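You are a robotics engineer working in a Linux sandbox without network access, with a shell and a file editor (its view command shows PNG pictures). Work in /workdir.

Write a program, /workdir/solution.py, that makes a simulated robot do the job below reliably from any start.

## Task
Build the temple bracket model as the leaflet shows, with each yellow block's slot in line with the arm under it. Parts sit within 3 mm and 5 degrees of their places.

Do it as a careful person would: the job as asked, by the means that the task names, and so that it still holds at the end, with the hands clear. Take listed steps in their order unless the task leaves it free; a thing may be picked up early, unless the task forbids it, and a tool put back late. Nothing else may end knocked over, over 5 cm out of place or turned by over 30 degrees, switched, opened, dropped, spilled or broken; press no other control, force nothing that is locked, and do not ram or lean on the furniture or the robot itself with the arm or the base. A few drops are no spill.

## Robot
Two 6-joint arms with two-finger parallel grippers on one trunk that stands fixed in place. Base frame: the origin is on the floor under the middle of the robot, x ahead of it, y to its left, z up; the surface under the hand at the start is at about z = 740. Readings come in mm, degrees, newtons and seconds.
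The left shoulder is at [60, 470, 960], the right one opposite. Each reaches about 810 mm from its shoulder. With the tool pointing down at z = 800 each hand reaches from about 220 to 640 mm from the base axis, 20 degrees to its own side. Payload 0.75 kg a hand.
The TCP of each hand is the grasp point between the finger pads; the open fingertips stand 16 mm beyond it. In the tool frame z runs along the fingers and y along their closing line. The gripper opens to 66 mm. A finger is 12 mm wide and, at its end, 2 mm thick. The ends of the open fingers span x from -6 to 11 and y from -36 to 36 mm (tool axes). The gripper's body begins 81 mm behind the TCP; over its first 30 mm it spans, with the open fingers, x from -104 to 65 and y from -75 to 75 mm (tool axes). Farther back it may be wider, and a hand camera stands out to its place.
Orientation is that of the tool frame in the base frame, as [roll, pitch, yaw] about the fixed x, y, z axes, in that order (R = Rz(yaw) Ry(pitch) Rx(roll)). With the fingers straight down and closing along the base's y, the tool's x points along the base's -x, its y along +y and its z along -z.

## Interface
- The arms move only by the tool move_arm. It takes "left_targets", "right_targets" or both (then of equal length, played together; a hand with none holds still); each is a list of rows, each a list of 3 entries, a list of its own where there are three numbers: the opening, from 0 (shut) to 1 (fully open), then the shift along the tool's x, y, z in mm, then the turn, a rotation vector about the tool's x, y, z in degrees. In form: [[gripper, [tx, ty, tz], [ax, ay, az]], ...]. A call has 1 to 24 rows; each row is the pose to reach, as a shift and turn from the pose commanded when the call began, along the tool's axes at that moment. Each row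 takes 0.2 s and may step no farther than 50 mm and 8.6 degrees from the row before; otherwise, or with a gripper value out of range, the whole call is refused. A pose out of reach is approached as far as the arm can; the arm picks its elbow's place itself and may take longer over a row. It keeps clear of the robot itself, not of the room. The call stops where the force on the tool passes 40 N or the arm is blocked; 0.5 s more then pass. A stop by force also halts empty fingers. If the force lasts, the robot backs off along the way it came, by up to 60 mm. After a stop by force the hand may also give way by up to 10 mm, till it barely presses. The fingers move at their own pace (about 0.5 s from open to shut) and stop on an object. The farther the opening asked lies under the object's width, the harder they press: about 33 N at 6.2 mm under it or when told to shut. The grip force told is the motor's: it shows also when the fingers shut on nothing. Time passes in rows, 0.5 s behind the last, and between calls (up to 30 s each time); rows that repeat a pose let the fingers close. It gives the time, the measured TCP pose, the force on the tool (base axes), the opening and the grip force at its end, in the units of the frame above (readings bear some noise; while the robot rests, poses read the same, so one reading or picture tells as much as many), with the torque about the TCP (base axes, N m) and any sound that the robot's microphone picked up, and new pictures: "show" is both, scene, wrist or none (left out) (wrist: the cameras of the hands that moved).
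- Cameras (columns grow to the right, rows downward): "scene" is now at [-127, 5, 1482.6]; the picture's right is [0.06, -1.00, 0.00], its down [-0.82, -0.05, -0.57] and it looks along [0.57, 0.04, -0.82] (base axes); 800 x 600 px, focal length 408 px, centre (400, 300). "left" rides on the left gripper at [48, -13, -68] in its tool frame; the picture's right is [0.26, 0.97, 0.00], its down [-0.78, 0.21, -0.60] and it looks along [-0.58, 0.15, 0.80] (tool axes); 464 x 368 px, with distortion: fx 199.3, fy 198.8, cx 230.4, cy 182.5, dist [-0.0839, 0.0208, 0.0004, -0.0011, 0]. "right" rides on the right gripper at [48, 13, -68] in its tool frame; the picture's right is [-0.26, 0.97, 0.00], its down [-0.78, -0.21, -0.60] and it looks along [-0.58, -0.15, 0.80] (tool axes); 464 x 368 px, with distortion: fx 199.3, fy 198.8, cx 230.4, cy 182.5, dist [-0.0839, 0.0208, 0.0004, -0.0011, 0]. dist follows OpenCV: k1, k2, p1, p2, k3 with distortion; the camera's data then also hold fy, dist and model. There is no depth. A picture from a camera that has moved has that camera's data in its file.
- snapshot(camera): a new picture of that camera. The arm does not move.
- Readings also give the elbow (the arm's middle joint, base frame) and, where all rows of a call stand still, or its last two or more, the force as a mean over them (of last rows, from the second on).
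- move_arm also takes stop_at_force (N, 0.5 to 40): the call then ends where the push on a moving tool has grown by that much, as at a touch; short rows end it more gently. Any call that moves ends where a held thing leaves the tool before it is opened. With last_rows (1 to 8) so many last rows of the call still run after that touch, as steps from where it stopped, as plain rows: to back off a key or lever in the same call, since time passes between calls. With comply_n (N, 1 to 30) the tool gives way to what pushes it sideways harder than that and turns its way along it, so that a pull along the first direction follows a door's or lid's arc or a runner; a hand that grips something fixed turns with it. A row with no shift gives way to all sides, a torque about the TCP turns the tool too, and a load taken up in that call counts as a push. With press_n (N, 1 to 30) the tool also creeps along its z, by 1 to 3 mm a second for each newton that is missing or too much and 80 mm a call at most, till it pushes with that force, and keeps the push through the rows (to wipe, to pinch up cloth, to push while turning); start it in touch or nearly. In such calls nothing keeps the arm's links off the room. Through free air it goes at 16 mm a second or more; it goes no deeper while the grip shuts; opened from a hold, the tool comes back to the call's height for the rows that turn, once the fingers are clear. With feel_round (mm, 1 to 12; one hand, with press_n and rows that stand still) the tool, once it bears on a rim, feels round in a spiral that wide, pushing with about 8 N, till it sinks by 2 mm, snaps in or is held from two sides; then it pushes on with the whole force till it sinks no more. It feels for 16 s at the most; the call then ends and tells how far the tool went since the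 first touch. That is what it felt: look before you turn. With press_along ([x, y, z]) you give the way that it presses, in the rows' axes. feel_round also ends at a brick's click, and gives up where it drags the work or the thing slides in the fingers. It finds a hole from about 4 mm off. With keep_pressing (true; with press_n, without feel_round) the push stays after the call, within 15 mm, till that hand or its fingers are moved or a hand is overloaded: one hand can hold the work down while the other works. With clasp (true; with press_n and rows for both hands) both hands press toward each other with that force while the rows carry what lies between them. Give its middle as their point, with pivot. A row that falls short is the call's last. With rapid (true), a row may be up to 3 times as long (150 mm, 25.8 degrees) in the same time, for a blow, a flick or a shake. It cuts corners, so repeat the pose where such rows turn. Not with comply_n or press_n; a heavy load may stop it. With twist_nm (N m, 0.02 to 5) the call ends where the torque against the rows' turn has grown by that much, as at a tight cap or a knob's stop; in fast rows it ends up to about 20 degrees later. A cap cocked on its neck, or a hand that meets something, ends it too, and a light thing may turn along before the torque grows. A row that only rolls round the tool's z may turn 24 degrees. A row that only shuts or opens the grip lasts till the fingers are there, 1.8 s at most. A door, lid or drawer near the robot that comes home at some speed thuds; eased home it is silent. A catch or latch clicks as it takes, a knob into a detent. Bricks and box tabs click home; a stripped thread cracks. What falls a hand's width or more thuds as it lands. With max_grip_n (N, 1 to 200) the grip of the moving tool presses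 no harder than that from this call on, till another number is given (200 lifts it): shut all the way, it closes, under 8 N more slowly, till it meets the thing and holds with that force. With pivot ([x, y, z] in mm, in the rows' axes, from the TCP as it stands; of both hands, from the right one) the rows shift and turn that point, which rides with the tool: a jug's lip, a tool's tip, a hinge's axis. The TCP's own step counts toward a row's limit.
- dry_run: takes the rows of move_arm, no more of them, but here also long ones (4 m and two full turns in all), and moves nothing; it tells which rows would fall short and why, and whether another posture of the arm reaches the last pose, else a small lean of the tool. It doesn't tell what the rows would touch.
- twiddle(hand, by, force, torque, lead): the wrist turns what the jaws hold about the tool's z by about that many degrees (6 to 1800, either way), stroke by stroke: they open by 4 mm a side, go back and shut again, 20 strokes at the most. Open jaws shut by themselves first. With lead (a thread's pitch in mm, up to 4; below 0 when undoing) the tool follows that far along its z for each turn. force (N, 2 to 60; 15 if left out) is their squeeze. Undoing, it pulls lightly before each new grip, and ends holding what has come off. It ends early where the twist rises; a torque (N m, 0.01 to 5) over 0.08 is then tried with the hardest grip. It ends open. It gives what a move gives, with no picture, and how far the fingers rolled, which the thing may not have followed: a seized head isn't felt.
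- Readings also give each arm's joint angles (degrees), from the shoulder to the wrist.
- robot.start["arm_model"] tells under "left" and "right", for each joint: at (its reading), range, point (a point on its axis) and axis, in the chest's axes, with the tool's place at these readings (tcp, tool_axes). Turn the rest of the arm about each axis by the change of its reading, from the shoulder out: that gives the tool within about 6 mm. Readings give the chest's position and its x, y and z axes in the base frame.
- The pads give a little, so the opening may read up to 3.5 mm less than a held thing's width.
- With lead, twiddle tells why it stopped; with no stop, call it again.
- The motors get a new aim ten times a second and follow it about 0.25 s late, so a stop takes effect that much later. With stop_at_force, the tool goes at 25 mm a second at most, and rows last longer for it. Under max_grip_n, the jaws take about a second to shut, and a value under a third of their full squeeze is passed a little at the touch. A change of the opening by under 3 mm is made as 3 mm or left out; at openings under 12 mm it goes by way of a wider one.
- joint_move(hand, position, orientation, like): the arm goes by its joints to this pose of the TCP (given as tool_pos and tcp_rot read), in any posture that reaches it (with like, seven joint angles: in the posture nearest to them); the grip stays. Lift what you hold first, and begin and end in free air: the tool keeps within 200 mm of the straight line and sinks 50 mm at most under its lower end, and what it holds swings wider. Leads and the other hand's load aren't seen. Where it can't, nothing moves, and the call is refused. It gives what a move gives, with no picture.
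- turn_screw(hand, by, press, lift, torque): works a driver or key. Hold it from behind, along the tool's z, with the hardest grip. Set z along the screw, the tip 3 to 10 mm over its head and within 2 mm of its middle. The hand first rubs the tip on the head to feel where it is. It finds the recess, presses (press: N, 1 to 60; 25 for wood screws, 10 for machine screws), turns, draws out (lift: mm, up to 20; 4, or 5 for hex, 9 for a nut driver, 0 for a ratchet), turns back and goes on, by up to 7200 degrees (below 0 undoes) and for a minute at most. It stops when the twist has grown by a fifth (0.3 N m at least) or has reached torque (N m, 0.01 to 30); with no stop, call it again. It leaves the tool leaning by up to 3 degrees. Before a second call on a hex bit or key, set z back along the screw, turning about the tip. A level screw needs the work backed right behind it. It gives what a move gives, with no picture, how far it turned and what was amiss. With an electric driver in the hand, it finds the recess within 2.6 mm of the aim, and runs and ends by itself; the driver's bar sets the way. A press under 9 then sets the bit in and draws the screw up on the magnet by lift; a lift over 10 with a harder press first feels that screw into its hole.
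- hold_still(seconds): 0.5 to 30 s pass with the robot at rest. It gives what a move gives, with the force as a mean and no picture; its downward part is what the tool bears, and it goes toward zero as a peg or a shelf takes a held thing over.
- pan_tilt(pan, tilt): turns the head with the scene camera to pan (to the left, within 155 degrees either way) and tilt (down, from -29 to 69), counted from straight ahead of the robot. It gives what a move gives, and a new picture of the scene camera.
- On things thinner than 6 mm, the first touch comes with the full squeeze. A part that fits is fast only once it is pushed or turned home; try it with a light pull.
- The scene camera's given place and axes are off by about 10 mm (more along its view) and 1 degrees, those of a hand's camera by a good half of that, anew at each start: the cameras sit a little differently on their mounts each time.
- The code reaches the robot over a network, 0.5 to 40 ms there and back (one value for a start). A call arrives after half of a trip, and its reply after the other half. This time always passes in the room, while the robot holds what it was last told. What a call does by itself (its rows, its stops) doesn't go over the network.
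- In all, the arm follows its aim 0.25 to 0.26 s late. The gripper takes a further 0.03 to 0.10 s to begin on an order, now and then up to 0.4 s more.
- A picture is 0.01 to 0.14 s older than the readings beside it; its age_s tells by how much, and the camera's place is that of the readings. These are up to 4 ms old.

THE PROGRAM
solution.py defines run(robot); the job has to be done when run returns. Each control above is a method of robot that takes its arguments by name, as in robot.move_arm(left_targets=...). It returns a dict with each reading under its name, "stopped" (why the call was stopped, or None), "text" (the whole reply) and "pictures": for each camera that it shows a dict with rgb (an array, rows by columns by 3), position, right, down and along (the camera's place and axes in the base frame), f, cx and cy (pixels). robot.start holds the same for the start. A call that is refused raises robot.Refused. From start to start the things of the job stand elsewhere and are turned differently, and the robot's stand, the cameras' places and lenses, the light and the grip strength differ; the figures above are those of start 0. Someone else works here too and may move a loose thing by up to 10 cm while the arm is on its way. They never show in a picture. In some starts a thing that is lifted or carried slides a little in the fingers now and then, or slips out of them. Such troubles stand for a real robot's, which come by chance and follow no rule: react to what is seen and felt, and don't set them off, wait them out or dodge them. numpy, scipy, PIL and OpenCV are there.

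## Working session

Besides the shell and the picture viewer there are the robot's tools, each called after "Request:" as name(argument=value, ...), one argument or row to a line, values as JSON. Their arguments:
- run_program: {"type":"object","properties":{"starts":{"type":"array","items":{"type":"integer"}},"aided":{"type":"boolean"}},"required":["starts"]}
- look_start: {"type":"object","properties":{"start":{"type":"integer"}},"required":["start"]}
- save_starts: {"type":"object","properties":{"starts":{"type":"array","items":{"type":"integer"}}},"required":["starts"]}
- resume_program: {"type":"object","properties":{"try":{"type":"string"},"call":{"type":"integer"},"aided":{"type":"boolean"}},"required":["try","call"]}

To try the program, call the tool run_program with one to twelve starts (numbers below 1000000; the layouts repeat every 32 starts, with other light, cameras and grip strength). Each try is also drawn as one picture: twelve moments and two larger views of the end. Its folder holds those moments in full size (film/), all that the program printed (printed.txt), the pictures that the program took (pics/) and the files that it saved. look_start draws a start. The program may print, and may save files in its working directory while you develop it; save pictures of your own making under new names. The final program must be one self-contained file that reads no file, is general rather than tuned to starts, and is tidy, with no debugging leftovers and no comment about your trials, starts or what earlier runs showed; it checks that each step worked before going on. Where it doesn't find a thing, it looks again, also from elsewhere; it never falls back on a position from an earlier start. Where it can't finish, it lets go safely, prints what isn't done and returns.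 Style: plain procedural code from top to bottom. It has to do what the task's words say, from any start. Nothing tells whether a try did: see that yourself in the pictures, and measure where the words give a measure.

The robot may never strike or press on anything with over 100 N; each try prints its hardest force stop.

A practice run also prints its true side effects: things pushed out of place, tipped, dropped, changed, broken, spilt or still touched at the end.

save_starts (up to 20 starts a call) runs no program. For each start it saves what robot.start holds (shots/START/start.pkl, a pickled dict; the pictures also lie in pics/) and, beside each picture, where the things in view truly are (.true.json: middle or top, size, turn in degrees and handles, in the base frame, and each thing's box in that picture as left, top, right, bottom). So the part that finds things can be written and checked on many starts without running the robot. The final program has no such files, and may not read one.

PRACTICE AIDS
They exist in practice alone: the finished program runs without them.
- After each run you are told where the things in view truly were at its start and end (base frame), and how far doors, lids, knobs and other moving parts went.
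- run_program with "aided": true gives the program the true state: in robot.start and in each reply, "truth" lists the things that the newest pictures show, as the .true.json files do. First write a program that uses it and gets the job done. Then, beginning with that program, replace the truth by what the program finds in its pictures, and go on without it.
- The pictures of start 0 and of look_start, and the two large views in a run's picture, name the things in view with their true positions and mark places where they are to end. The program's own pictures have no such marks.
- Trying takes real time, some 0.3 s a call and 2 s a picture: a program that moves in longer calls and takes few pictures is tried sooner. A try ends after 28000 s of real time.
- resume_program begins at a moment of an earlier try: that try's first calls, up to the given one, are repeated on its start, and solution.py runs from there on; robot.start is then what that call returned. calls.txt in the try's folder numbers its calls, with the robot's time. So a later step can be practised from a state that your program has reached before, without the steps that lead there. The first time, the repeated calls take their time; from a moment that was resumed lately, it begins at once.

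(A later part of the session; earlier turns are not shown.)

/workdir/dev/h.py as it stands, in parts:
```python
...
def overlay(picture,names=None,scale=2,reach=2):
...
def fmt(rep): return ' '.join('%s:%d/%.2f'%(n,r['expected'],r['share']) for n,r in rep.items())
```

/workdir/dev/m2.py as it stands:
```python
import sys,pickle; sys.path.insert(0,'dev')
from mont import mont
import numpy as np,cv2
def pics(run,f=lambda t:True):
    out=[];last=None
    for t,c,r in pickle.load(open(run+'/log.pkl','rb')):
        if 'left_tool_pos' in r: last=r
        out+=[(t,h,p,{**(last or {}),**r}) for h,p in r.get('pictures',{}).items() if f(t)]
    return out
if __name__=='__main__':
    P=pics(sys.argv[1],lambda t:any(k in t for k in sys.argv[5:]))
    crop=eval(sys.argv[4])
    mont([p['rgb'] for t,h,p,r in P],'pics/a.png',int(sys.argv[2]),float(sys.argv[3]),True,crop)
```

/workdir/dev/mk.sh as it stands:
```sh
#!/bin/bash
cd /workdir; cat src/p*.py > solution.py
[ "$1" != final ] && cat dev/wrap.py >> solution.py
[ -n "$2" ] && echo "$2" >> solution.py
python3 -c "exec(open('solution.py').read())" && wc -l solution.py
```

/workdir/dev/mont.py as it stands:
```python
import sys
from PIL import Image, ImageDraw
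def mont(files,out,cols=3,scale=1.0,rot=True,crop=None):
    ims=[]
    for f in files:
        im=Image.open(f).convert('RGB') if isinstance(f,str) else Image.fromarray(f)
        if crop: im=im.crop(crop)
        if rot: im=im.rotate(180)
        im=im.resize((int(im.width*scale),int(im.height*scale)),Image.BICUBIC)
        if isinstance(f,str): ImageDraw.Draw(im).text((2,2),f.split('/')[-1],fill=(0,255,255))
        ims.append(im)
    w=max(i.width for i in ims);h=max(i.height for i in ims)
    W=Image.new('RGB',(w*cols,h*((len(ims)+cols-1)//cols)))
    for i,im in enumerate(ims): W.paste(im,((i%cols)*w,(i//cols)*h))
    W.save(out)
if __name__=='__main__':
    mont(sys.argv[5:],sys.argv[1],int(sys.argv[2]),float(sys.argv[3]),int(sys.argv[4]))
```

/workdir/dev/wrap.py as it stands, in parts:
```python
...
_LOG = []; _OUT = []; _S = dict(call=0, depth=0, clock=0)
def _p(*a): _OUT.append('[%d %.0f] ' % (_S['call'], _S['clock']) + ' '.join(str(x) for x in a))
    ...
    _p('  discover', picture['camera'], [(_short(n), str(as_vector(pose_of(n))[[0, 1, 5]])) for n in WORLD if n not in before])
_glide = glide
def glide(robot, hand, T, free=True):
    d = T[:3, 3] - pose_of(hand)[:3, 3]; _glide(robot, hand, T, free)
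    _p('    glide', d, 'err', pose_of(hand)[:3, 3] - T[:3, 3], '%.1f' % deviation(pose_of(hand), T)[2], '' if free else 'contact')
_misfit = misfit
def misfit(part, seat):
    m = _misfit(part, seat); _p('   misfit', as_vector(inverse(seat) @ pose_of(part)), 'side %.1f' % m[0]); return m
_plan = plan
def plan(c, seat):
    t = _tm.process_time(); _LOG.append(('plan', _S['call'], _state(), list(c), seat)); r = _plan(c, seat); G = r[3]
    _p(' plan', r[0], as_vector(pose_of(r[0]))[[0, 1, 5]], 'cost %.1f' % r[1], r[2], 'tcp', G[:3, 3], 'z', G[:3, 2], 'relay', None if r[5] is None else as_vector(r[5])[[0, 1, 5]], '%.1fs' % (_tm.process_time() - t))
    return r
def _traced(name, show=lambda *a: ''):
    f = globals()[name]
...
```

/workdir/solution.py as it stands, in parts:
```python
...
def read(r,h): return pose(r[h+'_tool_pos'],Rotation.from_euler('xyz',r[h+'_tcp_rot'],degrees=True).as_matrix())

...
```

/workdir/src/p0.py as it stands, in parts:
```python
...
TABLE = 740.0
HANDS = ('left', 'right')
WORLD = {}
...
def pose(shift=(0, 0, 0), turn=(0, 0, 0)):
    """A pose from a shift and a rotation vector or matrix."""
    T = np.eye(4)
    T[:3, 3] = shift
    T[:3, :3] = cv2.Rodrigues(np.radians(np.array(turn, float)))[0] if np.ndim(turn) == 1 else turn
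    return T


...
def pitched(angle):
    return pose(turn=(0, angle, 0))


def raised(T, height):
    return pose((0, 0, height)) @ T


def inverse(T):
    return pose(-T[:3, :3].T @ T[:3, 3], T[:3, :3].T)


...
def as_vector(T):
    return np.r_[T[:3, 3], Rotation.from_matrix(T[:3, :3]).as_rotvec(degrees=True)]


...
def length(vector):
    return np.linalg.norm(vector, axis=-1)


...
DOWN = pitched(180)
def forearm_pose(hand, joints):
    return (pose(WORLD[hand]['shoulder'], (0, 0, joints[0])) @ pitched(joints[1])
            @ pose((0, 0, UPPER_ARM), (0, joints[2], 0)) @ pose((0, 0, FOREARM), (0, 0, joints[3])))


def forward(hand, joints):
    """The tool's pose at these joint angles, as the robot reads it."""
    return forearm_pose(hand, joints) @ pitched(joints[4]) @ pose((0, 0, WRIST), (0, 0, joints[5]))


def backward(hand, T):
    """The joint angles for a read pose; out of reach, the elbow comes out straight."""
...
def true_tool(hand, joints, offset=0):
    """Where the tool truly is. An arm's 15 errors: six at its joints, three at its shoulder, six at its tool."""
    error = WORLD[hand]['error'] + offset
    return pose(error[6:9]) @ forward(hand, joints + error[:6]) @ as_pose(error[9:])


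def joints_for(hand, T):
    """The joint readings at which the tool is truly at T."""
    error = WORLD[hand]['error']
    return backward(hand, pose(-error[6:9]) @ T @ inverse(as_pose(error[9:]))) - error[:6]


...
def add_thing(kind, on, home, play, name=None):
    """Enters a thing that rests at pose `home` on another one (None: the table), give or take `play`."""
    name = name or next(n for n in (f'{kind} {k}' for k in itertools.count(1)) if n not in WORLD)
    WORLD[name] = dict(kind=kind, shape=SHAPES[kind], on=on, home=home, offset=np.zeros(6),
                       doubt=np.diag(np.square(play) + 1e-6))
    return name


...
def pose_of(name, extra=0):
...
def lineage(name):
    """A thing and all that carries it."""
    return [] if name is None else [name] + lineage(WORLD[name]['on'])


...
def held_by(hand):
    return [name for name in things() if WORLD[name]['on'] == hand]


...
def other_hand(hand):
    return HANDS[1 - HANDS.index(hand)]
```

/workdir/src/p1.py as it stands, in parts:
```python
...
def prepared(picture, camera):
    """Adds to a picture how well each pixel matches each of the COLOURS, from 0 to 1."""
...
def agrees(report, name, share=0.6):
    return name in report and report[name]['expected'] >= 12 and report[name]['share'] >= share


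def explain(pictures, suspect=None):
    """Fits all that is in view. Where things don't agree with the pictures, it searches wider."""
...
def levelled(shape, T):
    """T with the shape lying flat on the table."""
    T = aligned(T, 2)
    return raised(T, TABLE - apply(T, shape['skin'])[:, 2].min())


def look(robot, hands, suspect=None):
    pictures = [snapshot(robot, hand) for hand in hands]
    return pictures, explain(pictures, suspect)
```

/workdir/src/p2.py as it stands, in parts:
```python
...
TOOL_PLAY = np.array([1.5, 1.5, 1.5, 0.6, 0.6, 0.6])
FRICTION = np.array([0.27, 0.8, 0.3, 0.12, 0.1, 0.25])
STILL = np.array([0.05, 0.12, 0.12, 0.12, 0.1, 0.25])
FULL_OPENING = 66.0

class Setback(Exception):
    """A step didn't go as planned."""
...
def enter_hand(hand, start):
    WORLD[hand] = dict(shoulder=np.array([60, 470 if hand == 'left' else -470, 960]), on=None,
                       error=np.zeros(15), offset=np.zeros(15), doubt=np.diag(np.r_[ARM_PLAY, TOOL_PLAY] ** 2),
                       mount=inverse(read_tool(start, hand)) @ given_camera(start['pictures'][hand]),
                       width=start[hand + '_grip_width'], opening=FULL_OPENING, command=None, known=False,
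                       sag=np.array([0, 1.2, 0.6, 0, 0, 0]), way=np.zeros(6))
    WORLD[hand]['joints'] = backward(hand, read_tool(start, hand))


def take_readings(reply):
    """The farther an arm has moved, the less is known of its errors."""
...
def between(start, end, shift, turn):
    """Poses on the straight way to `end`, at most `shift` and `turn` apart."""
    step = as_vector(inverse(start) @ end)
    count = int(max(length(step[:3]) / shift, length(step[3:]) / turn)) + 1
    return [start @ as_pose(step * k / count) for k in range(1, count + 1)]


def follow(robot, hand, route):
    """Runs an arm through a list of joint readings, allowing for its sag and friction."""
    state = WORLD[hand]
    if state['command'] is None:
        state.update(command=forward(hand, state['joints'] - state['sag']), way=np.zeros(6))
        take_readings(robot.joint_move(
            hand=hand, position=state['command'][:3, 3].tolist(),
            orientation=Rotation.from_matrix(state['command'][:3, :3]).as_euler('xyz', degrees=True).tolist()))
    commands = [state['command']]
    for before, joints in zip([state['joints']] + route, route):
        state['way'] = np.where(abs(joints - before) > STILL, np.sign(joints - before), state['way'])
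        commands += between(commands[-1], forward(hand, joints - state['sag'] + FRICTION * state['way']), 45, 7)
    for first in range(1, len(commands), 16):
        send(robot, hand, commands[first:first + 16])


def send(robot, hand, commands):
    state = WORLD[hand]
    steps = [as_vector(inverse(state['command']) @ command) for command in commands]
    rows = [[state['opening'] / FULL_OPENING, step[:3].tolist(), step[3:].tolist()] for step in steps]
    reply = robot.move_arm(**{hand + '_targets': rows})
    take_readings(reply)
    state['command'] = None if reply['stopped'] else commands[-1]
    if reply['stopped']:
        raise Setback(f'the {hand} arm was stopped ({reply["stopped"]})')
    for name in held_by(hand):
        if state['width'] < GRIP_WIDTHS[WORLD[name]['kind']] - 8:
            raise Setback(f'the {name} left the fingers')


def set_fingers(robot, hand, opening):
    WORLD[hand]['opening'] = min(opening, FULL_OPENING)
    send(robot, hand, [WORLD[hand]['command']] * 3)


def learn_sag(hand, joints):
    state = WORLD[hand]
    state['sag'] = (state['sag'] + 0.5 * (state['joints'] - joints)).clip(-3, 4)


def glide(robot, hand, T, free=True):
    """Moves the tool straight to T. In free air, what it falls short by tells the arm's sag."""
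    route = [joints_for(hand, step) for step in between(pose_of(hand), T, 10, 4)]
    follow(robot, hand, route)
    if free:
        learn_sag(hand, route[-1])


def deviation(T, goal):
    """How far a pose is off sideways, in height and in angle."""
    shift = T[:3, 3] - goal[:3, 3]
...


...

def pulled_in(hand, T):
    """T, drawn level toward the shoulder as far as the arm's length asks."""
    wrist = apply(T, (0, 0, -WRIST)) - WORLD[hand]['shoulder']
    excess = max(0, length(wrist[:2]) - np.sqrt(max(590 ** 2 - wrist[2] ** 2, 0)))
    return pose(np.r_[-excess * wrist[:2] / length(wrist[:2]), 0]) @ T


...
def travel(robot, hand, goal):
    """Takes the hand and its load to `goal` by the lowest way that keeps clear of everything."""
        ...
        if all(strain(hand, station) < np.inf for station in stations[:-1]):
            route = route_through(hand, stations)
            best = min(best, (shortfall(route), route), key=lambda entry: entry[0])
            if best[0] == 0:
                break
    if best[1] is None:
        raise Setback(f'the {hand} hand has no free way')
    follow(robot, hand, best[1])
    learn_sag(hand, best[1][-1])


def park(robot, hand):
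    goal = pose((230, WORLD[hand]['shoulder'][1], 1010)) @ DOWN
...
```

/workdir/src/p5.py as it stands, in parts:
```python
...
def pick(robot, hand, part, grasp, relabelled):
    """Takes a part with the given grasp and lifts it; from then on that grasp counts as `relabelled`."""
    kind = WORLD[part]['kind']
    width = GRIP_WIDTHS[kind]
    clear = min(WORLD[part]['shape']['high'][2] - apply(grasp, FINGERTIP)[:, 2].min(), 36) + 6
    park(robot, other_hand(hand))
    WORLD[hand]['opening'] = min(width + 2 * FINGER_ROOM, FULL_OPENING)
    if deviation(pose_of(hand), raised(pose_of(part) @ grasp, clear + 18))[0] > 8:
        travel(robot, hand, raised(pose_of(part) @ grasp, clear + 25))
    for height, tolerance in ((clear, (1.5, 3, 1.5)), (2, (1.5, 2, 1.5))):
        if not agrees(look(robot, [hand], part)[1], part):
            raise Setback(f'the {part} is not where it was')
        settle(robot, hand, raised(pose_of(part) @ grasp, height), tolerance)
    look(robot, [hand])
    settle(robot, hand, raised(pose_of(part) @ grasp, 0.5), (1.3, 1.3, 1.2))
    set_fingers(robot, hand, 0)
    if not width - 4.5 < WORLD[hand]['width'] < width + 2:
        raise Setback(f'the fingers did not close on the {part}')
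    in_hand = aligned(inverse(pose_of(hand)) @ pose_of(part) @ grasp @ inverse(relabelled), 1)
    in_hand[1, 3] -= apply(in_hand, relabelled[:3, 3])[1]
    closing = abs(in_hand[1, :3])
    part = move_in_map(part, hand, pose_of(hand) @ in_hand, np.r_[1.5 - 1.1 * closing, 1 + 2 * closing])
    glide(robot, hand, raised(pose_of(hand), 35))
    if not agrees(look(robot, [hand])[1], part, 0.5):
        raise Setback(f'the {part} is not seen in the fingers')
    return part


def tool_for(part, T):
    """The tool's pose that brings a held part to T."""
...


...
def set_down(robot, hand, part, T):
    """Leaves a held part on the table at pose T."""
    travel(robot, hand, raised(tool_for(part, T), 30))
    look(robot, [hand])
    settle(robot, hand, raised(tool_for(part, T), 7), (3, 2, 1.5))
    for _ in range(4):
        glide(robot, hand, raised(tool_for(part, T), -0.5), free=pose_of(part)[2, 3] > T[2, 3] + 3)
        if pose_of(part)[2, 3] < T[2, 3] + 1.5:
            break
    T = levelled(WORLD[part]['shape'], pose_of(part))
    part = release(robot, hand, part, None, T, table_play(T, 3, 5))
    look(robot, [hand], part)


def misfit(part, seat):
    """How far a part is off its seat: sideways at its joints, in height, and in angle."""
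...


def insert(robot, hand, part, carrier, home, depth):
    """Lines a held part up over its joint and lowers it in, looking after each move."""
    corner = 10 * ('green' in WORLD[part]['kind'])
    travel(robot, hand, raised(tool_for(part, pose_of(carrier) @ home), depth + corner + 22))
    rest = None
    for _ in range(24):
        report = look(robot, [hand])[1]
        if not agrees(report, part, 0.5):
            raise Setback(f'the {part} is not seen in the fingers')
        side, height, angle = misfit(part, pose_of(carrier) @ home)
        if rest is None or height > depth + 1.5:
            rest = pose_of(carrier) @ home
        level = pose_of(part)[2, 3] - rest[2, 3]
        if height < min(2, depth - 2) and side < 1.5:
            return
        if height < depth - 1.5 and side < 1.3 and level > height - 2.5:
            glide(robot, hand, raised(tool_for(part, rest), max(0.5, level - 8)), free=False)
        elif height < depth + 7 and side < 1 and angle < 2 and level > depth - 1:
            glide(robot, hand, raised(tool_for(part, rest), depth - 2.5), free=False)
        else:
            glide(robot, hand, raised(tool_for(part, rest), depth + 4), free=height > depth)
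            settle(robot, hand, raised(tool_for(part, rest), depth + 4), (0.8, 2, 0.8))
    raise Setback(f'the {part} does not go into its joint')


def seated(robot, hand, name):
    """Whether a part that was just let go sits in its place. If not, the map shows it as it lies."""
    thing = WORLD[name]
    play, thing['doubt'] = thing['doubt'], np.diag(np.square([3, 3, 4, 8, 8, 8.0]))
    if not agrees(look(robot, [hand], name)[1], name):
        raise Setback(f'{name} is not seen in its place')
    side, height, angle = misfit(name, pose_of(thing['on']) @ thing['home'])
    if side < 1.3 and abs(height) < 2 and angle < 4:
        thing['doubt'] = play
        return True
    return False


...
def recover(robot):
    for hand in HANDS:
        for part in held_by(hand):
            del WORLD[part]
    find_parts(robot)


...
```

```bash
cd /workdir && cat > dev/u5.py <<'E'
from h import *
WORLD.update(left=dict(shoulder=np.array([60,470,960])),right=dict(shoulder=np.array([60,-470,960])))
L=pickle.load(open('runs/013_start1/log.pkl','rb'))
tags=list(dict.fromkeys(l[1] for l in L))
for t in tags:
    if t=='pre': continue
    R=[(l,L[i-1]) for i,l in enumerate(L) if l[1]==t and i]
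    P=np.array([forward(l[0],l[3])[:3,3]-forward(l[0],p[3])[:3,3] for l,p in R]); C=np.array([forward(l[0],l[2])[:3,3]-forward(l[0],p[2])[:3,3] for l,p in R])
    print('%-14s'%t,'cmd %.2f'%length(C).mean(),'mean',P.mean(0),'sd',P.std(0),' '.join('%.1f'%x for x in length(P)))
E
python3 dev/u5.py
```

```text
alt1 0.01      cmd 0.09 mean [-0.02 -0.02 -0.05] sd [0.05 0.04 0.1 ] 0.3 0.3 0.2 0.0 0.0 0.0 0.0 0.0 0.0 0.0 0.0 0.0 0.0
alt1 0.02      cmd 0.18 mean [-0.04 -0.05 -0.09] sd [0.11 0.15 0.28] 1.3 0.2 0.0 0.0 0.0 0.0 0.0 0.1 0.0 0.0 0.1 0.1 0.0 0.0
alt1 0.04      cmd 0.35 mean [0.01 0.01 0.  ] sd [0.03 0.03 0.04] 0.1 0.1 0.0 0.0 0.0 0.0 0.1 0.0 0.0 0.0 0.0 0.0 0.0 0.0
alt1 0.08      cmd 0.71 mean [-0.01  0.01 -0.07] sd [0.06 0.06 0.26] 0.0 0.0 0.0 0.0 0.2 0.0 0.0 0.0 0.0 0.0 0.0 0.0 1.0 0.0
alt1 0.16      cmd 1.41 mean [ 0.01 -0.01 -0.08] sd [0.15 0.11 0.19] 0.0 0.2 0.5 0.4 0.3 0.0 0.0 0.0 0.0 0.0 0.1 0.0 0.7 0.1
alt1 0.32      cmd 2.82 mean [-0.05 -0.09 -0.23] sd [0.49 0.53 0.49] 1.8 1.3 0.8 0.8 1.2 1.1 0.5 0.1 0.4 0.6 0.7 0.6 0.5 0.9
alt5 0.15      cmd 0.00 mean [-0.05 -0.05  0.01] sd [0.15 0.13 0.06] 0.2 0.8 0.0 0.0 0.0 0.0 0.0 0.0 0.0 0.0 0.0 0.0 0.0 0.0
alt5 0.2       cmd 0.00 mean [-0.01 -0.01 -0.01] sd [0.05 0.05 0.03] 0.0 0.0 0.0 0.0 0.0 0.0 0.0 0.0 0.0 0.0 0.0 0.0 0.0 0.3
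alt5 0.3       cmd 0.00 mean [0.02 0.04 0.  ] sd [0.35 0.21 0.08] 1.4 0.7 0.0 0.0 0.0 0.1 0.0 0.0 0.1 0.0 0.0 0.0 0.0 0.0
alt5 0.45      cmd 0.00 mean [0.01 0.01 0.04] sd [0.03 0.03 0.09] 0.0 0.0 0.0 0.0 0.0 0.0 0.0 0.0 0.1 0.0 0.0 0.3 0.2 0.0
mono4 0.015    cmd 0.05 mean [-0.05 -0.05 -0.05] sd [0.32 0.32 0.19] 0.1 0.0 0.0 2.2 0.2 0.0 0.0 0.0 0.2 0.0 0.0 0.0 0.1 0.4 0.1 0.0 0.0 0.0 0.0 0.0 0.0 0.9 0.0 0.0
mono4 0.03     cmd 0.10 mean [-0.17 -0.15 -0.11] sd [0.32 0.31 0.24] 1.2 0.2 0.0 0.0 0.0 0.0 0.0 0.0 1.2 1.1 0.0 0.0 0.0 0.0 0.0 1.0 0.0 0.0 0.0 0.0 0.0 0.0 0.0 1.6
mono4 0.06     cmd 0.21 mean [-0.15 -0.13 -0.02] sd [0.28 0.28 0.06] 0.0 0.0 0.0 0.0 0.9 0.2 0.0 0.0 0.0 0.0 0.9 0.1 0.4 0.0 0.0 0.0 0.8 0.0 0.0 0.0 0.0 1.5 0.1 0.0
mono4 0.1      cmd 0.35 mean [-0.25 -0.24 -0.04] sd [0.43 0.41 0.13] 0.1 0.0 1.6 0.1 0.4 0.0 1.1 0.0 0.1 1.1 0.0 0.0 1.3 0.1 0.0 1.5 0.0 0.0 0.0 0.9 0.1 0.0 0.0 1.3
mono4 0.2      cmd 0.70 mean [-0.56 -0.43 -0.04] sd [0.54 0.55 0.13] 0.0 1.3 0.0 1.0 1.3 0.1 1.4 0.1 1.0 0.1 1.3 0.0 1.1 1.3 1.0 0.6 0.0 0.5 2.0 0.3 0.3 0.0 2.0 2.1
mono4slow 0.06 cmd 0.21 mean [-0.05 -0.09  0.03] sd [0.19 0.23 0.08] 0.7 0.1 0.1 0.0 0.1 0.7 0.0 0.0 0.0 0.1
mono4slow 0.2  cmd 0.70 mean [-0.52 -0.44  0.  ] sd [0.36 0.29 0.06] 1.1 0.0 0.9 0.6 0.4 1.7 0.5 0.2 0.6 0.7
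mono4slow 0.5  cmd 1.74 mean [-1.16 -1.05  0.16] sd [0.76 0.74 0.38] 1.2 2.0 2.1 1.3 2.1 2.1 0.0 3.6 2.0 0.3
mono1 0.012    cmd 0.09 mean [-0.02 -0.01 -0.18] sd [0.19 0.15 0.54] 1.6 0.0 2.4 0.0 0.0 0.0 0.0 0.0 0.0 0.0 0.0 0.0 0.0 0.0 0.0 0.0 0.0 0.0 0.0 0.0 0.0 0.0 1.0 0.1
mono1 0.025    cmd 0.19 mean [-0.05  0.01 -0.2 ] sd [0.33 0.2  0.38] 0.0 0.0 0.0 1.1 1.0 0.0 0.0 0.2 0.0 0.0 0.0 0.0 0.3 0.1 0.0 0.8 2.0 1.0 0.0 0.2 0.0 0.0 0.0 0.0
mono1 0.05     cmd 0.39 mean [ 0.01  0.01 -0.32] sd [0.5  0.43 0.54] 0.1 0.6 0.0 1.2 0.1 0.0 0.6 0.0 1.0 3.7 0.4 0.7 0.3 0.6 0.0 0.4 0.0 0.8 0.0 0.1 0.0 0.0 0.9 0.0
mono1slow 0.025 cmd 0.19 mean [-0.25 -0.21 -0.54] sd [0.7  0.56 1.04] 4.2 0.0 0.0 0.4 0.0 0.7 0.0 0.0
mono1slow 0.1  cmd 0.77 mean [-0.    0.01 -0.76] sd [0.78 0.66 0.74] 0.5 0.6 0.7 1.3 3.4 0.9 1.3 0.6
mono1slow 0.3  cmd 2.32 mean [-0.45 -0.43 -2.24] sd [0.97 0.97 1.58] 0.6 5.6 0.9 1.1 4.6 1.9 1.7 4.0
```

```bash
cd /workdir && python3 - <<'E'
s=open('src/p2.py').read()
s=s.replace("""FRICTION = np.array([0.27, 0.8, 0.3, 0.12, 0.1, 0.25])
STILL = np.array([0.05, 0.12, 0.12, 0.12, 0.1, 0.25])
""","""JERK = np.array([0.09, 0.17, 0.2, 0.05, 0.05, 0.25])
""")
s=s.replace("sag=np.array([0, 1.2, 0.6, 0, 0, 0]), way=np.zeros(6))","lag=np.zeros((2, 6)))")
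i=s.index("def follow("); j=s.index("def send(")
s=s[:i]+'''def command_for(hand, joints, way):
    """The command that leaves the joints at these readings, when each turns up (1), down (-1) or not at all (0)."""
    reach = length(forearm_pose(hand, joints)[:2, 3] - WORLD[hand]['shoulder'][:2])
    up, down = WORLD[hand]['lag'] + [(-0.27, reach / 1150, 0.12, -0.1, -0.05, -0.3),
                                     (0.27, reach / 243, 0.95, 0.15, 0.15, 0.25)]
    return forward(hand, joints - (up + down) / 2 - way * (up - down) / 2)


def follow(robot, hand, route, free=True):
    """Runs an arm through a list of joint readings. In free air, what it falls short by tells its lag."""
    state = WORLD[hand]
    if state['command'] is None:
        state['command'] = command_for(hand, state['joints'], 0)
        take_readings(robot.joint_move(
            hand=hand, position=state['command'][:3, 3].tolist(),
            orientation=Rotation.from_matrix(state['command'][:3, :3]).as_euler('xyz', degrees=True).tolist()))
    commands, at, way = [state['command']], state['joints'], np.zeros(6)
    for joints in route:
        turns = abs(joints - at) > JERK / 2
        at, way = np.where(turns, joints, at), np.where(turns, np.sign(joints - at), way)
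        commands += between(commands[-1], command_for(hand, at, way), 45, 7)
    for first in range(1, len(commands), 16):
        send(robot, hand, commands[first:first + 16])
    if free:
        state['lag'] += 0.3 * np.array([way > 0, way < 0]) * (state['joints'] - at).clip(-0.6, 0.6)


'''+s[j:]
i=s.index("def learn_sag("); j=s.index("def pulled_in(")
s=s[:i]+'''def glide(robot, hand, T):
    follow(robot, hand, [joints_for(hand, step) for step in between(pose_of(hand), T, 10, 4)])


def offset_from(T, goal):
    """The shift and the turn that take T to the goal, in the base's axes."""
    return np.r_[goal[:3, 3] - T[:3, 3], as_vector(goal @ inverse(T))[3:]]


def nudge(robot, name, goal, slack, free=True):
    """Makes a small move of a hand or of the part in it. `slack` is the error that is bearable: sideways, in
    height and in angle. Joints start with a jerk, so only those turn whose help is worth it."""
    hand = lineage(name)[-1]
    T, joints, scale = pose_of(name), WORLD[hand]['joints'], np.repeat(slack, (2, 1, 3))
    carried = inverse(pose_of(hand)) @ T
    effect = np.array([offset_from(T, true_tool(hand, joints + 0.1 * unit) @ carried) / 0.1 / scale
                       for unit in np.eye(6)]).T
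    wanted = offset_from(T, goal) / scale
    options = []
    for used in itertools.product((0, 1), repeat=6):
        turns = np.linalg.solve((effect * used).T @ (effect * used) + 0.05 * np.eye(6), (effect * used).T @ wanted)
        options.append((((effect @ turns - wanted) ** 2).sum() + ((effect * used * JERK) ** 2).sum(), turns))
    follow(robot, hand, [joints + min(options, key=lambda option: option[0])[1]], free)


def within(T, goal, slack):
    off = offset_from(T, goal)
    return (np.array([length(off[:2]), abs(off[2]), length(off[3:])]) < slack).all()


def settle(robot, name, goal, slack, tries=8):
    """Brings a hand, or the part in it, close to the goal by the arm's readings."""
    hand = lineage(name)[-1]
    if not within(pose_of(name), goal, (8, 10, 5)):
        glide(robot, hand, goal @ inverse(pose_of(name)) @ pose_of(hand))
    for _ in range(tries):
        if within(pose_of(name), goal, slack):
            break
        nudge(robot, name, goal, slack)


'''+s[j:]
s=s.replace("    learn_sag(hand, best[1][-1])\n","")
open('src/p2.py','w').write(s)
E
cat > dev/e5.py <<'E'

import pickle
def run(robot):
    rng=np.random.default_rng(0); LOG=[]
    for h in HANDS: enter_hand(h,robot.start)
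    add_thing('table', None, pose((0, 0, TABLE)), np.zeros(6), 'table')
    _f=globals()['follow']
    def fol(robot,hand,route,free=True):
        q0=WORLD[hand]['joints']; _f(robot,hand,route,free); LOG.append(('move',hand,q0,route[-1],WORLD[hand]['joints'],backward(hand,WORLD[hand]['command']),len(route)))
    globals()['follow']=fol
    for h in HANDS: park(robot,h)
    for h,T in (('right',pose((470,-20,880))@pitched(-30)@DOWN),('left',pose((450,60,930),(0,0,-90))@pitched(-20)@DOWN),('left',pose((380,60,870))@pitched(-10)@DOWN)):
        park(robot,other_hand(h)); travel(robot,h,raised(T,25))
        for i in range(24):
            G=pose(rng.uniform(-2,2,3))@T; n=len(LOG)
            settle(robot,h,raised(G,7),(.8,2.5,1.5))
            e0=offset_from(raised(G,7),pose_of(h)); n=len(LOG)-n
            if i%3==0: glide(robot,h,G)
            elif i%3==1: nudge(robot,h,G,(.8,1.5,1.5))
            else: nudge(robot,h,G,(.8,1.5,3))
            LOG.append(('down',h,i%3,n,e0,offset_from(G,pose_of(h))))
    pickle.dump(LOG,open('log.pkl','wb'))
E
cat src/p0.py src/p1.py src/p2.py dev/e5.py > solution.py
cat > dev/u6.py <<'E'
from h import *
L=[]
for f in sys.argv[1:]: L+=pickle.load(open(f+'/log.pkl','rb'))
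D=[l for l in L if l[0]=='down']
print('settle n',np.bincount([l[3] for l in D]))
for k in sorted({l[2] for l in D}):
    E=np.array([l[5] for l in D if l[2]==k]); print(k,len(E),'mean',E.mean(0),'sd',E.std(0),'maxside',np.percentile(abs(E[:,:2]).max(1),[50,80,95]),'z',np.percentile(E[:,2],[5,50,95]))
M=[l for l in L if l[0]=='move' and l[6]==1]
for j in range(6):
    a=np.array([(l[3][j]-l[2][j],l[4][j]-l[2][j]) for l in M]); out=[]
    for lo,hi in ((0,.02),(.02,.15),(.15,.3),(.3,.6),(.6,5)):
        m=(abs(a[:,0])>=lo)&(abs(a[:,0])<hi); e=(a[m,1]-a[m,0])*np.where(a[m,0]<0,-1,1)
        if m.sum()>2: out.append('%.2f:n%d %+.2f/%.2f'%(lo,m.sum(),e.mean(),e.std()))
    print(j,' | '.join(out))
E
```

```text
(no output)
```

Request:
run_program(
  starts=[1],
  aided=true,
)

```text
start 1: the program ran to its end; ended at 202 s after 232 calls; force stops 0; side effects: none; picture: runs/014_start1/film.png
truly, at the start (base frame, mm): red column middle [320.0, -145.0, 789.0], turned -90.0 degrees; capital block middle [324.0, -268.0, 754.0], turned -88.0 degrees; short blue arm middle [370.0, 28.0, 753.0], turned -104.0 degrees; short green arm middle [350.0, 160.0, 753.0], turned -104.0 degrees; bearing block middle [496.0, -96.0, 749.0], turned -87.0 degrees; bearing block middle [428.0, -94.0, 749.0], turned -58.0 degrees; bearing block middle [401.0, -202.0, 749.0], turned -68.0 degrees; bearing block middle [381.0, -361.0, 749.0], turned -93.0 degrees; middle blue arm middle [341.0, 315.0, 753.0], turned -97.0 degrees; middle green arm middle [401.0, 292.0, 753.0], turned -90.0 degrees; bearing block middle [603.0, -118.0, 749.0], turned -94.0 degrees; bearing block middle [478.0, -188.0, 749.0], turned -115.0 degrees; bearing block middle [417.0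, -300.0, 749.0], turned -67.0 degrees; bearing block middle [467.0, -315.0, 749.0], turned -89.0 degrees; long blue arm middle [450.0, 260.0, 753.0], turned -91.0 degrees; long green arm middle [530.0, 238.0, 753.0], turned -75.0 degrees
truly, at the end (base frame, mm): red column middle [320.0, -145.0, 789.0], turned -90.0 degrees; capital block middle [324.0, -268.0, 754.0], turned -88.0 degrees; short blue arm middle [370.0, 28.0, 753.0], turned -104.0 degrees; short green arm middle [350.0, 160.0, 753.0], turned -104.0 degrees; bearing block middle [496.0, -96.0, 749.0], turned -87.0 degrees; bearing block middle [428.0, -94.0, 749.0], turned -58.0 degrees; bearing block middle [401.0, -202.0, 749.0], turned -68.0 degrees; bearing block middle [381.0, -361.0, 749.0], turned -93.0 degrees; middle blue arm middle [341.0, 315.0, 753.0], turned -97.0 degrees; middle green arm middle [401.0, 292.0, 753.0], turned -90.0 degrees; bearing block middle [603.0, -118.0, 749.0], turned -94.0 degrees; bearing block middle [478.0, -188.0, 749.0], turned -115.0 degrees; bearing block middle [417.0, -300.0, 749.0], turned -67.0 degrees; bearing block middle [467.0, -315.0, 749.0], turned -89.0 degrees; long blue arm middle [450.0, 260.0, 753.0], turned -91.0 degrees; long green arm middle [530.0, 238.0, 753.0], turned -75.0 degrees
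```

```bash
cd /workdir && python3 dev/u6.py runs/014_start1
```

```text
settle n [ 0 36 22  6  2  2  1  0  3]
0 24 mean [-0.14 -0.38 -0.12 -0.1  -0.03  0.02] sd [0.96 1.07 2.02 0.21 0.18 0.13] maxside [1.21 1.74 2.3 ] z [-3.02  0.11  2.72]
1 24 mean [ 0.   -0.18 -0.39 -0.02  0.09  0.03] sd [0.66 0.74 2.24 0.56 0.44 0.21] maxside [0.73 0.98 1.73] z [-3.41 -0.45  3.2 ]
2 24 mean [ 0.14  0.09 -0.04  0.16  0.02  0.09] sd [0.53 0.57 1.34 0.56 0.7  0.19] maxside [0.5  0.87 1.35] z [-2.06  0.02  2.02]
0 0.00:n181 -0.00/0.02 | 0.02:n12 -0.03/0.06 | 0.15:n7 -0.11/0.11 | 0.30:n3 -0.06/0.06
1 0.00:n60 -0.01/0.07 | 0.02:n3 -0.07/0.03 | 0.15:n17 +0.03/0.21 | 0.30:n42 +0.02/0.26 | 0.60:n82 -0.01/0.19
2 0.00:n179 -0.01/0.16 | 0.15:n3 -0.16/0.10 | 0.30:n7 +0.03/0.28 | 0.60:n15 +0.01/0.44
3 0.00:n32 -0.01/0.12 | 0.02:n57 +0.03/0.14 | 0.15:n53 +0.02/0.15 | 0.30:n34 -0.02/0.18 | 0.60:n28 -0.03/0.12
4 0.00:n16 -0.05/0.21 | 0.02:n28 +0.03/0.24 | 0.15:n55 -0.01/0.23 | 0.30:n62 -0.01/0.23 | 0.60:n43 +0.01/0.26
5 0.00:n127 -0.01/0.09 | 0.02:n5 +0.01/0.17 | 0.15:n21 +0.00/0.14 | 0.30:n36 +0.03/0.24 | 0.60:n15 -0.08/0.24
```

```bash
cd /workdir && python3 - <<'E'
s=open('src/p5.py').read()
i=s.index("    if deviation(pose_of(hand), raised(pose_of(part) @ grasp, clear + 18))"); j=s.index("    set_fingers(robot, hand, 0)")
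s=s[:i]+'''    travel(robot, hand, raised(pose_of(part) @ grasp, clear + 25))
    for height, slack in ((clear, (1.5, 4, 2)), (1.5, (1.5, 3, 2))):
        if not agrees(look(robot, [hand], part)[1], part):
            raise Setback(f'the {part} is not where it was')
        settle(robot, hand, raised(pose_of(part) @ grasp, height), slack)
    look(robot, [hand])
    settle(robot, hand, raised(pose_of(part) @ grasp, 0.5), (1.3, 1.7, 1.5))
'''+s[j:]
i=s.index("    settle(robot, hand, raised(tool_for(part, T), 7)"); j=s.index("    T = levelled(WORLD[part]['shape'], pose_of(part))")
s=s[:i]+'''    settle(robot, part, raised(T, 6), (3, 3, 2))
    for push in range(5):
        if pose_of(part)[2, 3] < T[2, 3] + 1.5:
            break
        nudge(robot, part, raised(T, -push), (3, 1, 2), free=False)
'''+s[j:]
i=s.index("def insert("); j=s.index("def seated(")
s=s[:i]+'''def insert(robot, hand, part, carrier, home, depth):
    """Lines a held part up over its joint and lowers it in, looking after each move."""
    hover = 24 if 'green' in WORLD[part]['kind'] else depth + 4
    tilt = 0.45 + 40 / WORLD[part]['shape']['radius']
    travel(robot, hand, raised(tool_for(part, pose_of(carrier) @ home), hover + 18))
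    rest, push = None, 0
    for _ in range(30):
        if not agrees(look(robot, [hand])[1], part, 0.5):
            raise Setback(f'the {part} is not seen in the fingers')
        seat = pose_of(carrier) @ home
        side, height, angle = misfit(part, seat)
        rest = seat if rest is None or height > depth + 1.5 else rest
        level = pose_of(part)[2, 3] - rest[2, 3]
        entered = height < depth - 1.5
        lined_up = side < 1.8 if entered else side < 1.1 and angle < 1.5 * tilt and height < hover + 4
        if lined_up and height < 3:
            settle(robot, part, raised(rest, level), (0.8, 3, tilt), 3)
            return
        if lined_up and height - level < 2 + entered and push < 7:
            aim = max(1 if entered else depth - 3, level - 9)
            nudge(robot, part, raised(rest, aim - push), (0.7, 1.5, tilt), free=False)
            push += 1.5 * (pose_of(part)[2, 3] > rest[2, 3] + level - 1)
        else:
            push = 0
            settle(robot, part, raised(rest, hover if height > hover - 6 else depth + 4), (0.8, 2.5, tilt))
    raise Setback(f'the {part} does not go into its joint')


'''+s[j:]
s=s.replace("""        for part in held_by(hand):
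            del WORLD[part]
""","""        if pose_of(hand)[0, 3] > 260:
            glide(robot, hand, pulled_in(hand, raised(pose_of(hand), 40)))
        for part in held_by(hand):
            del WORLD[part]
""")
open('src/p5.py','w').write(s)
s=open('dev/wrap.py').read()
i=s.index("_glide = glide"); j=s.index("_misfit = misfit")
s=s[:i]+'''_glide = glide
def glide(robot, hand, T):
    d = T[:3, 3] - pose_of(hand)[:3, 3]; _glide(robot, hand, T)
    _p('    glide', d, 'err', offset_from(T, pose_of(hand)))
_nudge = nudge
def nudge(robot, name, T, slack, free=True):
    d = T[:3, 3] - pose_of(name)[:3, 3]; _nudge(robot, name, T, slack, free)
    _p('    nudge', d, 'err', offset_from(T, pose_of(name)), '' if free else 'contact')
_follow = follow
def follow(robot, hand, route, free=True):
    q0 = WORLD[hand]['joints']; _follow(robot, hand, route, free)
    _LOG.append(('move', hand, q0, route[-1], WORLD[hand]['joints'], backward(hand, WORLD[hand]['command']), len(route), free))
'''+s[j:]
open('dev/wrap.py','w').write(s)
E
dev/mk.sh
```

```text
1399 solution.py
```

Request:
run_program(
  starts=[1],
  aided=true,
)

```text
start 1: the program ran to its end; ended at 243 s after 235 calls; force stops 0; side effects: dg column is still touched; picture: runs/015_start1/film.png
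truly, at the start (base frame, mm): red column middle [320.0, -145.0, 789.0], turned -90.0 degrees; capital block middle [324.0, -268.0, 754.0], turned -88.0 degrees; short blue arm middle [370.0, 28.0, 753.0], turned -104.0 degrees; short green arm middle [350.0, 160.0, 753.0], turned -104.0 degrees; bearing block middle [496.0, -96.0, 749.0], turned -87.0 degrees; bearing block middle [428.0, -94.0, 749.0], turned -58.0 degrees; bearing block middle [401.0, -202.0, 749.0], turned -68.0 degrees; bearing block middle [381.0, -361.0, 749.0], turned -93.0 degrees; middle blue arm middle [341.0, 315.0, 753.0], turned -97.0 degrees; middle green arm middle [401.0, 292.0, 753.0], turned -90.0 degrees; bearing block middle [603.0, -118.0, 749.0], turned -94.0 degrees; bearing block middle [478.0, -188.0, 749.0], turned -115.0 degrees; bearing block middle [417.0, -300.0, 749.0], turned -67.0 degrees; bearing block middle [467.0, -315.0, 749.0], turned -89.0 degrees; long blue arm middle [450.0, 260.0, 753.0], turned -91.0 degrees; long green arm middle [530.0, 238.0, 753.0], turned -75.0 degrees
truly, at the end (base frame, mm): red column middle [240.0, 467.0, 987.0], turned 89.0 degrees; capital block middle [324.0, -268.0, 754.0], turned -88.0 degrees; short blue arm middle [370.0, 28.0, 753.0], turned -104.0 degrees; short green arm middle [350.0, 160.0, 753.0], turned -104.0 degrees; bearing block middle [496.0, -96.0, 749.0], turned -87.0 degrees; bearing block middle [428.0, -94.0, 749.0], turned -58.0 degrees; bearing block middle [401.0, -202.0, 749.0], turned -68.0 degrees; bearing block middle [381.0, -361.0, 749.0], turned -93.0 degrees; middle blue arm middle [341.0, 315.0, 753.0], turned -97.0 degrees; middle green arm middle [401.0, 292.0, 753.0], turned -90.0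 degrees; bearing block middle [603.0, -118.0, 749.0], turned -94.0 degrees; bearing block middle [478.0, -188.0, 749.0], turned -115.0 degrees; bearing block middle [417.0, -300.0, 749.0], turned -67.0 degrees; bearing block middle [467.0, -315.0, 749.0], turned -89.0 degrees; long blue arm middle [450.0, 260.0, 753.0], turned -91.0 degrees; long green arm middle [530.0, 238.0, 753.0], turned -75.0 degrees
the column: the column 1 is not seen in the fingers
the column: no column was found
the column: no column was found
the column: no column was found
placed 0 calls 235 cpu 14
```

```bash
cd /workdir && cat > dev/rv.py <<'E'
"""replay viewer: rv.py RUN call [call...]  (suffix r: refit with the present code)"""
from h import *
from PIL import Image
def load(run): return pickle.load(open(glob.glob('runs/%s*/log.pkl'%run)[0],'rb')),glob.glob('runs/%s*'%run)[0]
def set_world(W):
    WORLD.clear()
    for n,t in W.items():
        WORLD[n]={k:(v.copy() if isinstance(v,np.ndarray) else v) for k,v in t.items()}
        if 'kind' in t: WORLD[n]['shape']=SHAPES[t['kind']]
_files={}
def picture_of(d,L,p):
    if d not in _files:
        _files[d]=[(f,json.load(open(f))) for f in sorted(glob.glob(d+'/pics/*.json')) if 'true' not in f]
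    order=list(dict.fromkeys((q['call'],q['camera']) for l in L if l[0] in('look','discover') for q in l[1]))
    c=[f for f,j in _files[d] if f.endswith(p['camera']+'.json') and length(np.array(j['position'])-p['position'])<.15 and length(np.array(j['along'])-p['along'])<.002]
    return prepared({**p,'rgb':np.array(Image.open(c[-1][:-5]+'.png').convert('RGB'))},p['camera'])
def entry(L,call,kind='look'):
    return [l for l in L if l[0]==kind and l[1][0]['call']>=call][0]
if __name__=='__main__':
    L,d=load(sys.argv[1]); ims=[]
    for a in sys.argv[2:]:
        l=entry(L,int(a.rstrip('rdbn')),'discover' if 'd' in a else 'look'); P=[picture_of(d,L,p) for p in l[1]]
        if 'r' in a: set_world(l[2]); print(fmt(explain(P,l[4])))
        else: set_world(l[2 if 'b' in a else 3])
        ims+=[overlay(p) if 'n' not in a else cv2.resize(p['rgb'],None,fx=2,fy=2,interpolation=cv2.INTER_CUBIC) for p in P]
    mont(ims,'pics/a.png',2 if len(ims)<5 else 3,1 if len(ims)<3 else .8 if len(ims)<5 else .66)
E
sed -n '/=====/,$p' runs/015_start1/trace.txt | cut -c1-200 | head -60
```

```text
[37 71] build_step =========== the column
[37 71]  plan column 1 [ 302.7 -143.4    0. ] cost 0.2 right tcp [-2.5  0.  72.5] z [ 0.5  0.  -0.9] relay None 0.1s
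[37 71] pick 
[37 71] travel ('right', '[ 300.2 -143.4  881.5]', '[ 62.1  24.4 103.  -35.6  46.2  90.5]')
[40 76]   look ('r', '[ 0.8  1.1 -0.1  0.2  0.3 -0.1]') 0.1s base:143/0.61 column1:66/0.78 k8:11/0.74
[41 77]     glide [ -1.8  -3.3 -25.8] err [ 0.4 -0.7 -0.1  0.2  0.1 -0.4]
[42 77]   look ('r', '[-0.1 -0.   0.3  0.1  0.1 -0. ]') 0.2s base:120/0.43 column1:111/0.62
[43 79]     glide [  0.4   0.8 -37. ] err [ 0.1 -0.5  1.2  0.6 -0.   0.1]
[44 79]   look ('r', '[ 0.4  0.   0.3  0.1  0.  -0. ]') 0.1s base:77/0.27 column1:127/0.68
[45 80]     nudge [ 0.7  0.6 -2.3] err [ 0.1 -0.6  0.1  0.5 -0.3  0.2] 
[47 82]     glide [ 0.  0. 35.] err [ 0.4  0.2 -1.7  0.1 -0.1 -0. ]
[48 82]   look ('r', '[-0.2  0.  -0.4 -0.1  0.1 -0. ]') 0.1s base:130/0.43 k8:8/0.70 column1:145/0.78
[48 82] insert 
[48 82] travel ('right', '[450.   28.3 861.6]', '[ 42.2  63.9  37.8  30.3  59.  -56.2]')
[52 91]   look ('r', '[ 0.8 -2.  -1.3  0.1 -0.4  0. ]') 0.1s column1:146/0.87
[52 91]    misfit [ 1.3 -3.  33.   0.  -0.2  0.3] side 3.0
[53 92]     glide [ -1.   3. -12.] err [ 0.1 -0.1 -4.7 -0.4  0.2  0.1]
[54 93]     nudge [0.1 0.6 4.7] err [-1.1 -2.1 -4.8 -0.7  0.4  0.3] 
[55 94]     nudge [1.1 2.1 4.8] err [-1.6 -0.5 -3.  -0.4  0.5  0.4] 
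[56 94]     nudge [1.6 0.5 3. ] err [ 1.2 -1.1 -0.9 -0.6 -0.1  0.7] 
[57 95]     nudge [-1.2  1.1  0.9] err [-0.9  0.6  0.2 -0.3  0.5  0.4] 
[58 96]     nudge [ 0.9 -0.6 -0.2] err [ 0.5 -1.  -0.3 -0.6  0.1  0.4] 
[59 97]     nudge [-0.5  1.   0.3] err [ 0.9 -1.  -0.3 -0.6  0.   0.4] 
[60 98]     nudge [-0.9  1.   0.3] err [ 0.9 -1.  -0.3 -0.6  0.   0.4] 
[61 98]     nudge [-0.9  1.   0.3] err [-1.6  0.2  0.4 -0.3  0.7  0.4] 
[62 98]   look ('r', '[-0.1  0.2  0.3  0.1  0.1 -0. ]') 0.1s column1:150/0.80
[62 98]    misfit [-1.7  0.1 21.  -0.7  0.6  0.5] side 1.7
[63 99]     nudge [ 1.7 -0.1 -0. ] err [-0.8 -1.2 -0.8 -1.   0.2  0.6] 
[64 100]     nudge [0.8 1.2 0.8] err [ 0.2  1.2  0.3 -0.5  0.1  0.4] 
[65 101]     nudge [-0.2 -1.2 -0.3] err [ 0.5  0.5  0.  -0.7  0.1  0.1] 
[66 101]   look ('r', '[ 0.2 -0.2 -0.2  0.1 -0.   0. ]') 0.1s column1:152/0.79
[66 101]    misfit [ 0.8  0.2 21.1 -0.7  0.1  0.1] side 0.8
[67 102]     nudge [-0.8 -0.2 -7.1] err [ 2.2  0.8  3.4 -0.5 -0.1 -0.4] contact
[68 102]   look ('r', '[-0.1 -0.   0.3 -0.  -0.1  0. ]') 0.2s column1:149/0.75
[68 102]    misfit [ 2.2  1.1 17.2 -0.5 -0.  -0.3] side 2.2
[69 102]     nudge [-2.2 -1.1  3.8] err [-1.1 -1.4 -0.1 -1.1  0.4  0.4] 
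[70 103]     nudge [1.1 1.4 0.1] err [ 1.4  0.7  2.3 -0.5 -0.   0. ] 
[71 104]     nudge [-1.4 -0.7 -2.3] err [-0.3 -1.3  0.9 -1.   0.3  0.1] 
[72 105]     nudge [ 0.3  1.3 -0.9] err [-0.8 -1.5  0.7 -1.1  0.4  0.2] 
[73 106]     nudge [ 0.8  1.5 -0.7] err [-1.2 -0.2  1.1 -0.8  0.6  0.1] 
[74 106]     nudge [ 1.2  0.2 -1.1] err [ 1.4  0.8  2.  -0.5  0.  -0.1] 
[75 107]     nudge [-1.4 -0.8 -2. ] err [-0.2 -1.1  0.9 -1.   0.3  0.2] 
[76 108]     nudge [ 0.2  1.1 -0.9] err [-0.2 -1.   1.7 -1.   0.3  0.2] 
[77 108]   look ('r', '[ 0.3  0.  -0.1  0.  -0.  -0.1]') 0.1s column1:153/0.76
[77 108]    misfit [-0.2 -1.2 22.6 -0.9  0.3  0.3] side 1.2
[78 109]     nudge [ 0.2  1.2 -1.6] err [ 0.9  0.9  2.8 -0.4  0.3  0.1] 
[79 110]     nudge [-0.9 -0.9 -2.8] err [ 0.7 -1.1  2.5 -0.8  0.1  0.2] 
[80 110]     nudge [-0.7  1.1 -2.5] err [ 0.4  0.7 -0.1 -0.5  0.5 -0. ] 
[81 111]     nudge [-0.4 -0.7  0.1] err [ 0.6 -0.9  0.1 -0.9  0.4  0.2] 
[82 112]     nudge [-0.6  0.9 -0.1] err [-0.1 -0.1  0.4 -0.7  0.6  0.2] 
[83 112]   look ('r', '[-0.4  0.1 -0.1  0.1 -0.   0. ]') 0.1s column1:152/0.80
[83 112]    misfit [-0.2  0.3 21.7 -0.6  0.5  0.2] side 0.3
[84 113]     nudge [ 0.2 -0.3 -7.7] err [ 0.1  0.5 -0.  -0.7  0.9 -0.1] contact
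[85 113]   look ('r', '[ 0.4  0.  -0.1 -0.   0.1  0.1]') 0.1s column1:130/0.81
[85 113]    misfit [ 0.  -0.3 13.8 -1.   0.9 -0.1] side 0.3
[86 114]     nudge [-0.   0.3 -9. ] err [ 0.9  3.1  7.  -0.2  0.3  0. ] contact
[87 114]   look ('r', '[ 0.1  0.1  0.1  0.  -0.  -0. ]') 0.2s lG1:10/0.46 column1:136/0.70
[87 114]    misfit [ 0.8  2.5  9.9  0.5  0.1 -0.1] side 2.5
[88 115]     glide [-0.9 -1.8 11.1] err [ 1.9  2.2  5.9  0.7 -0.4 -0.2]
[89 116]     nudge [-2.3 -3.1 -6. ] err [-0.3 -0.2 -0.2 -0.2  0.1  0.2] 
```

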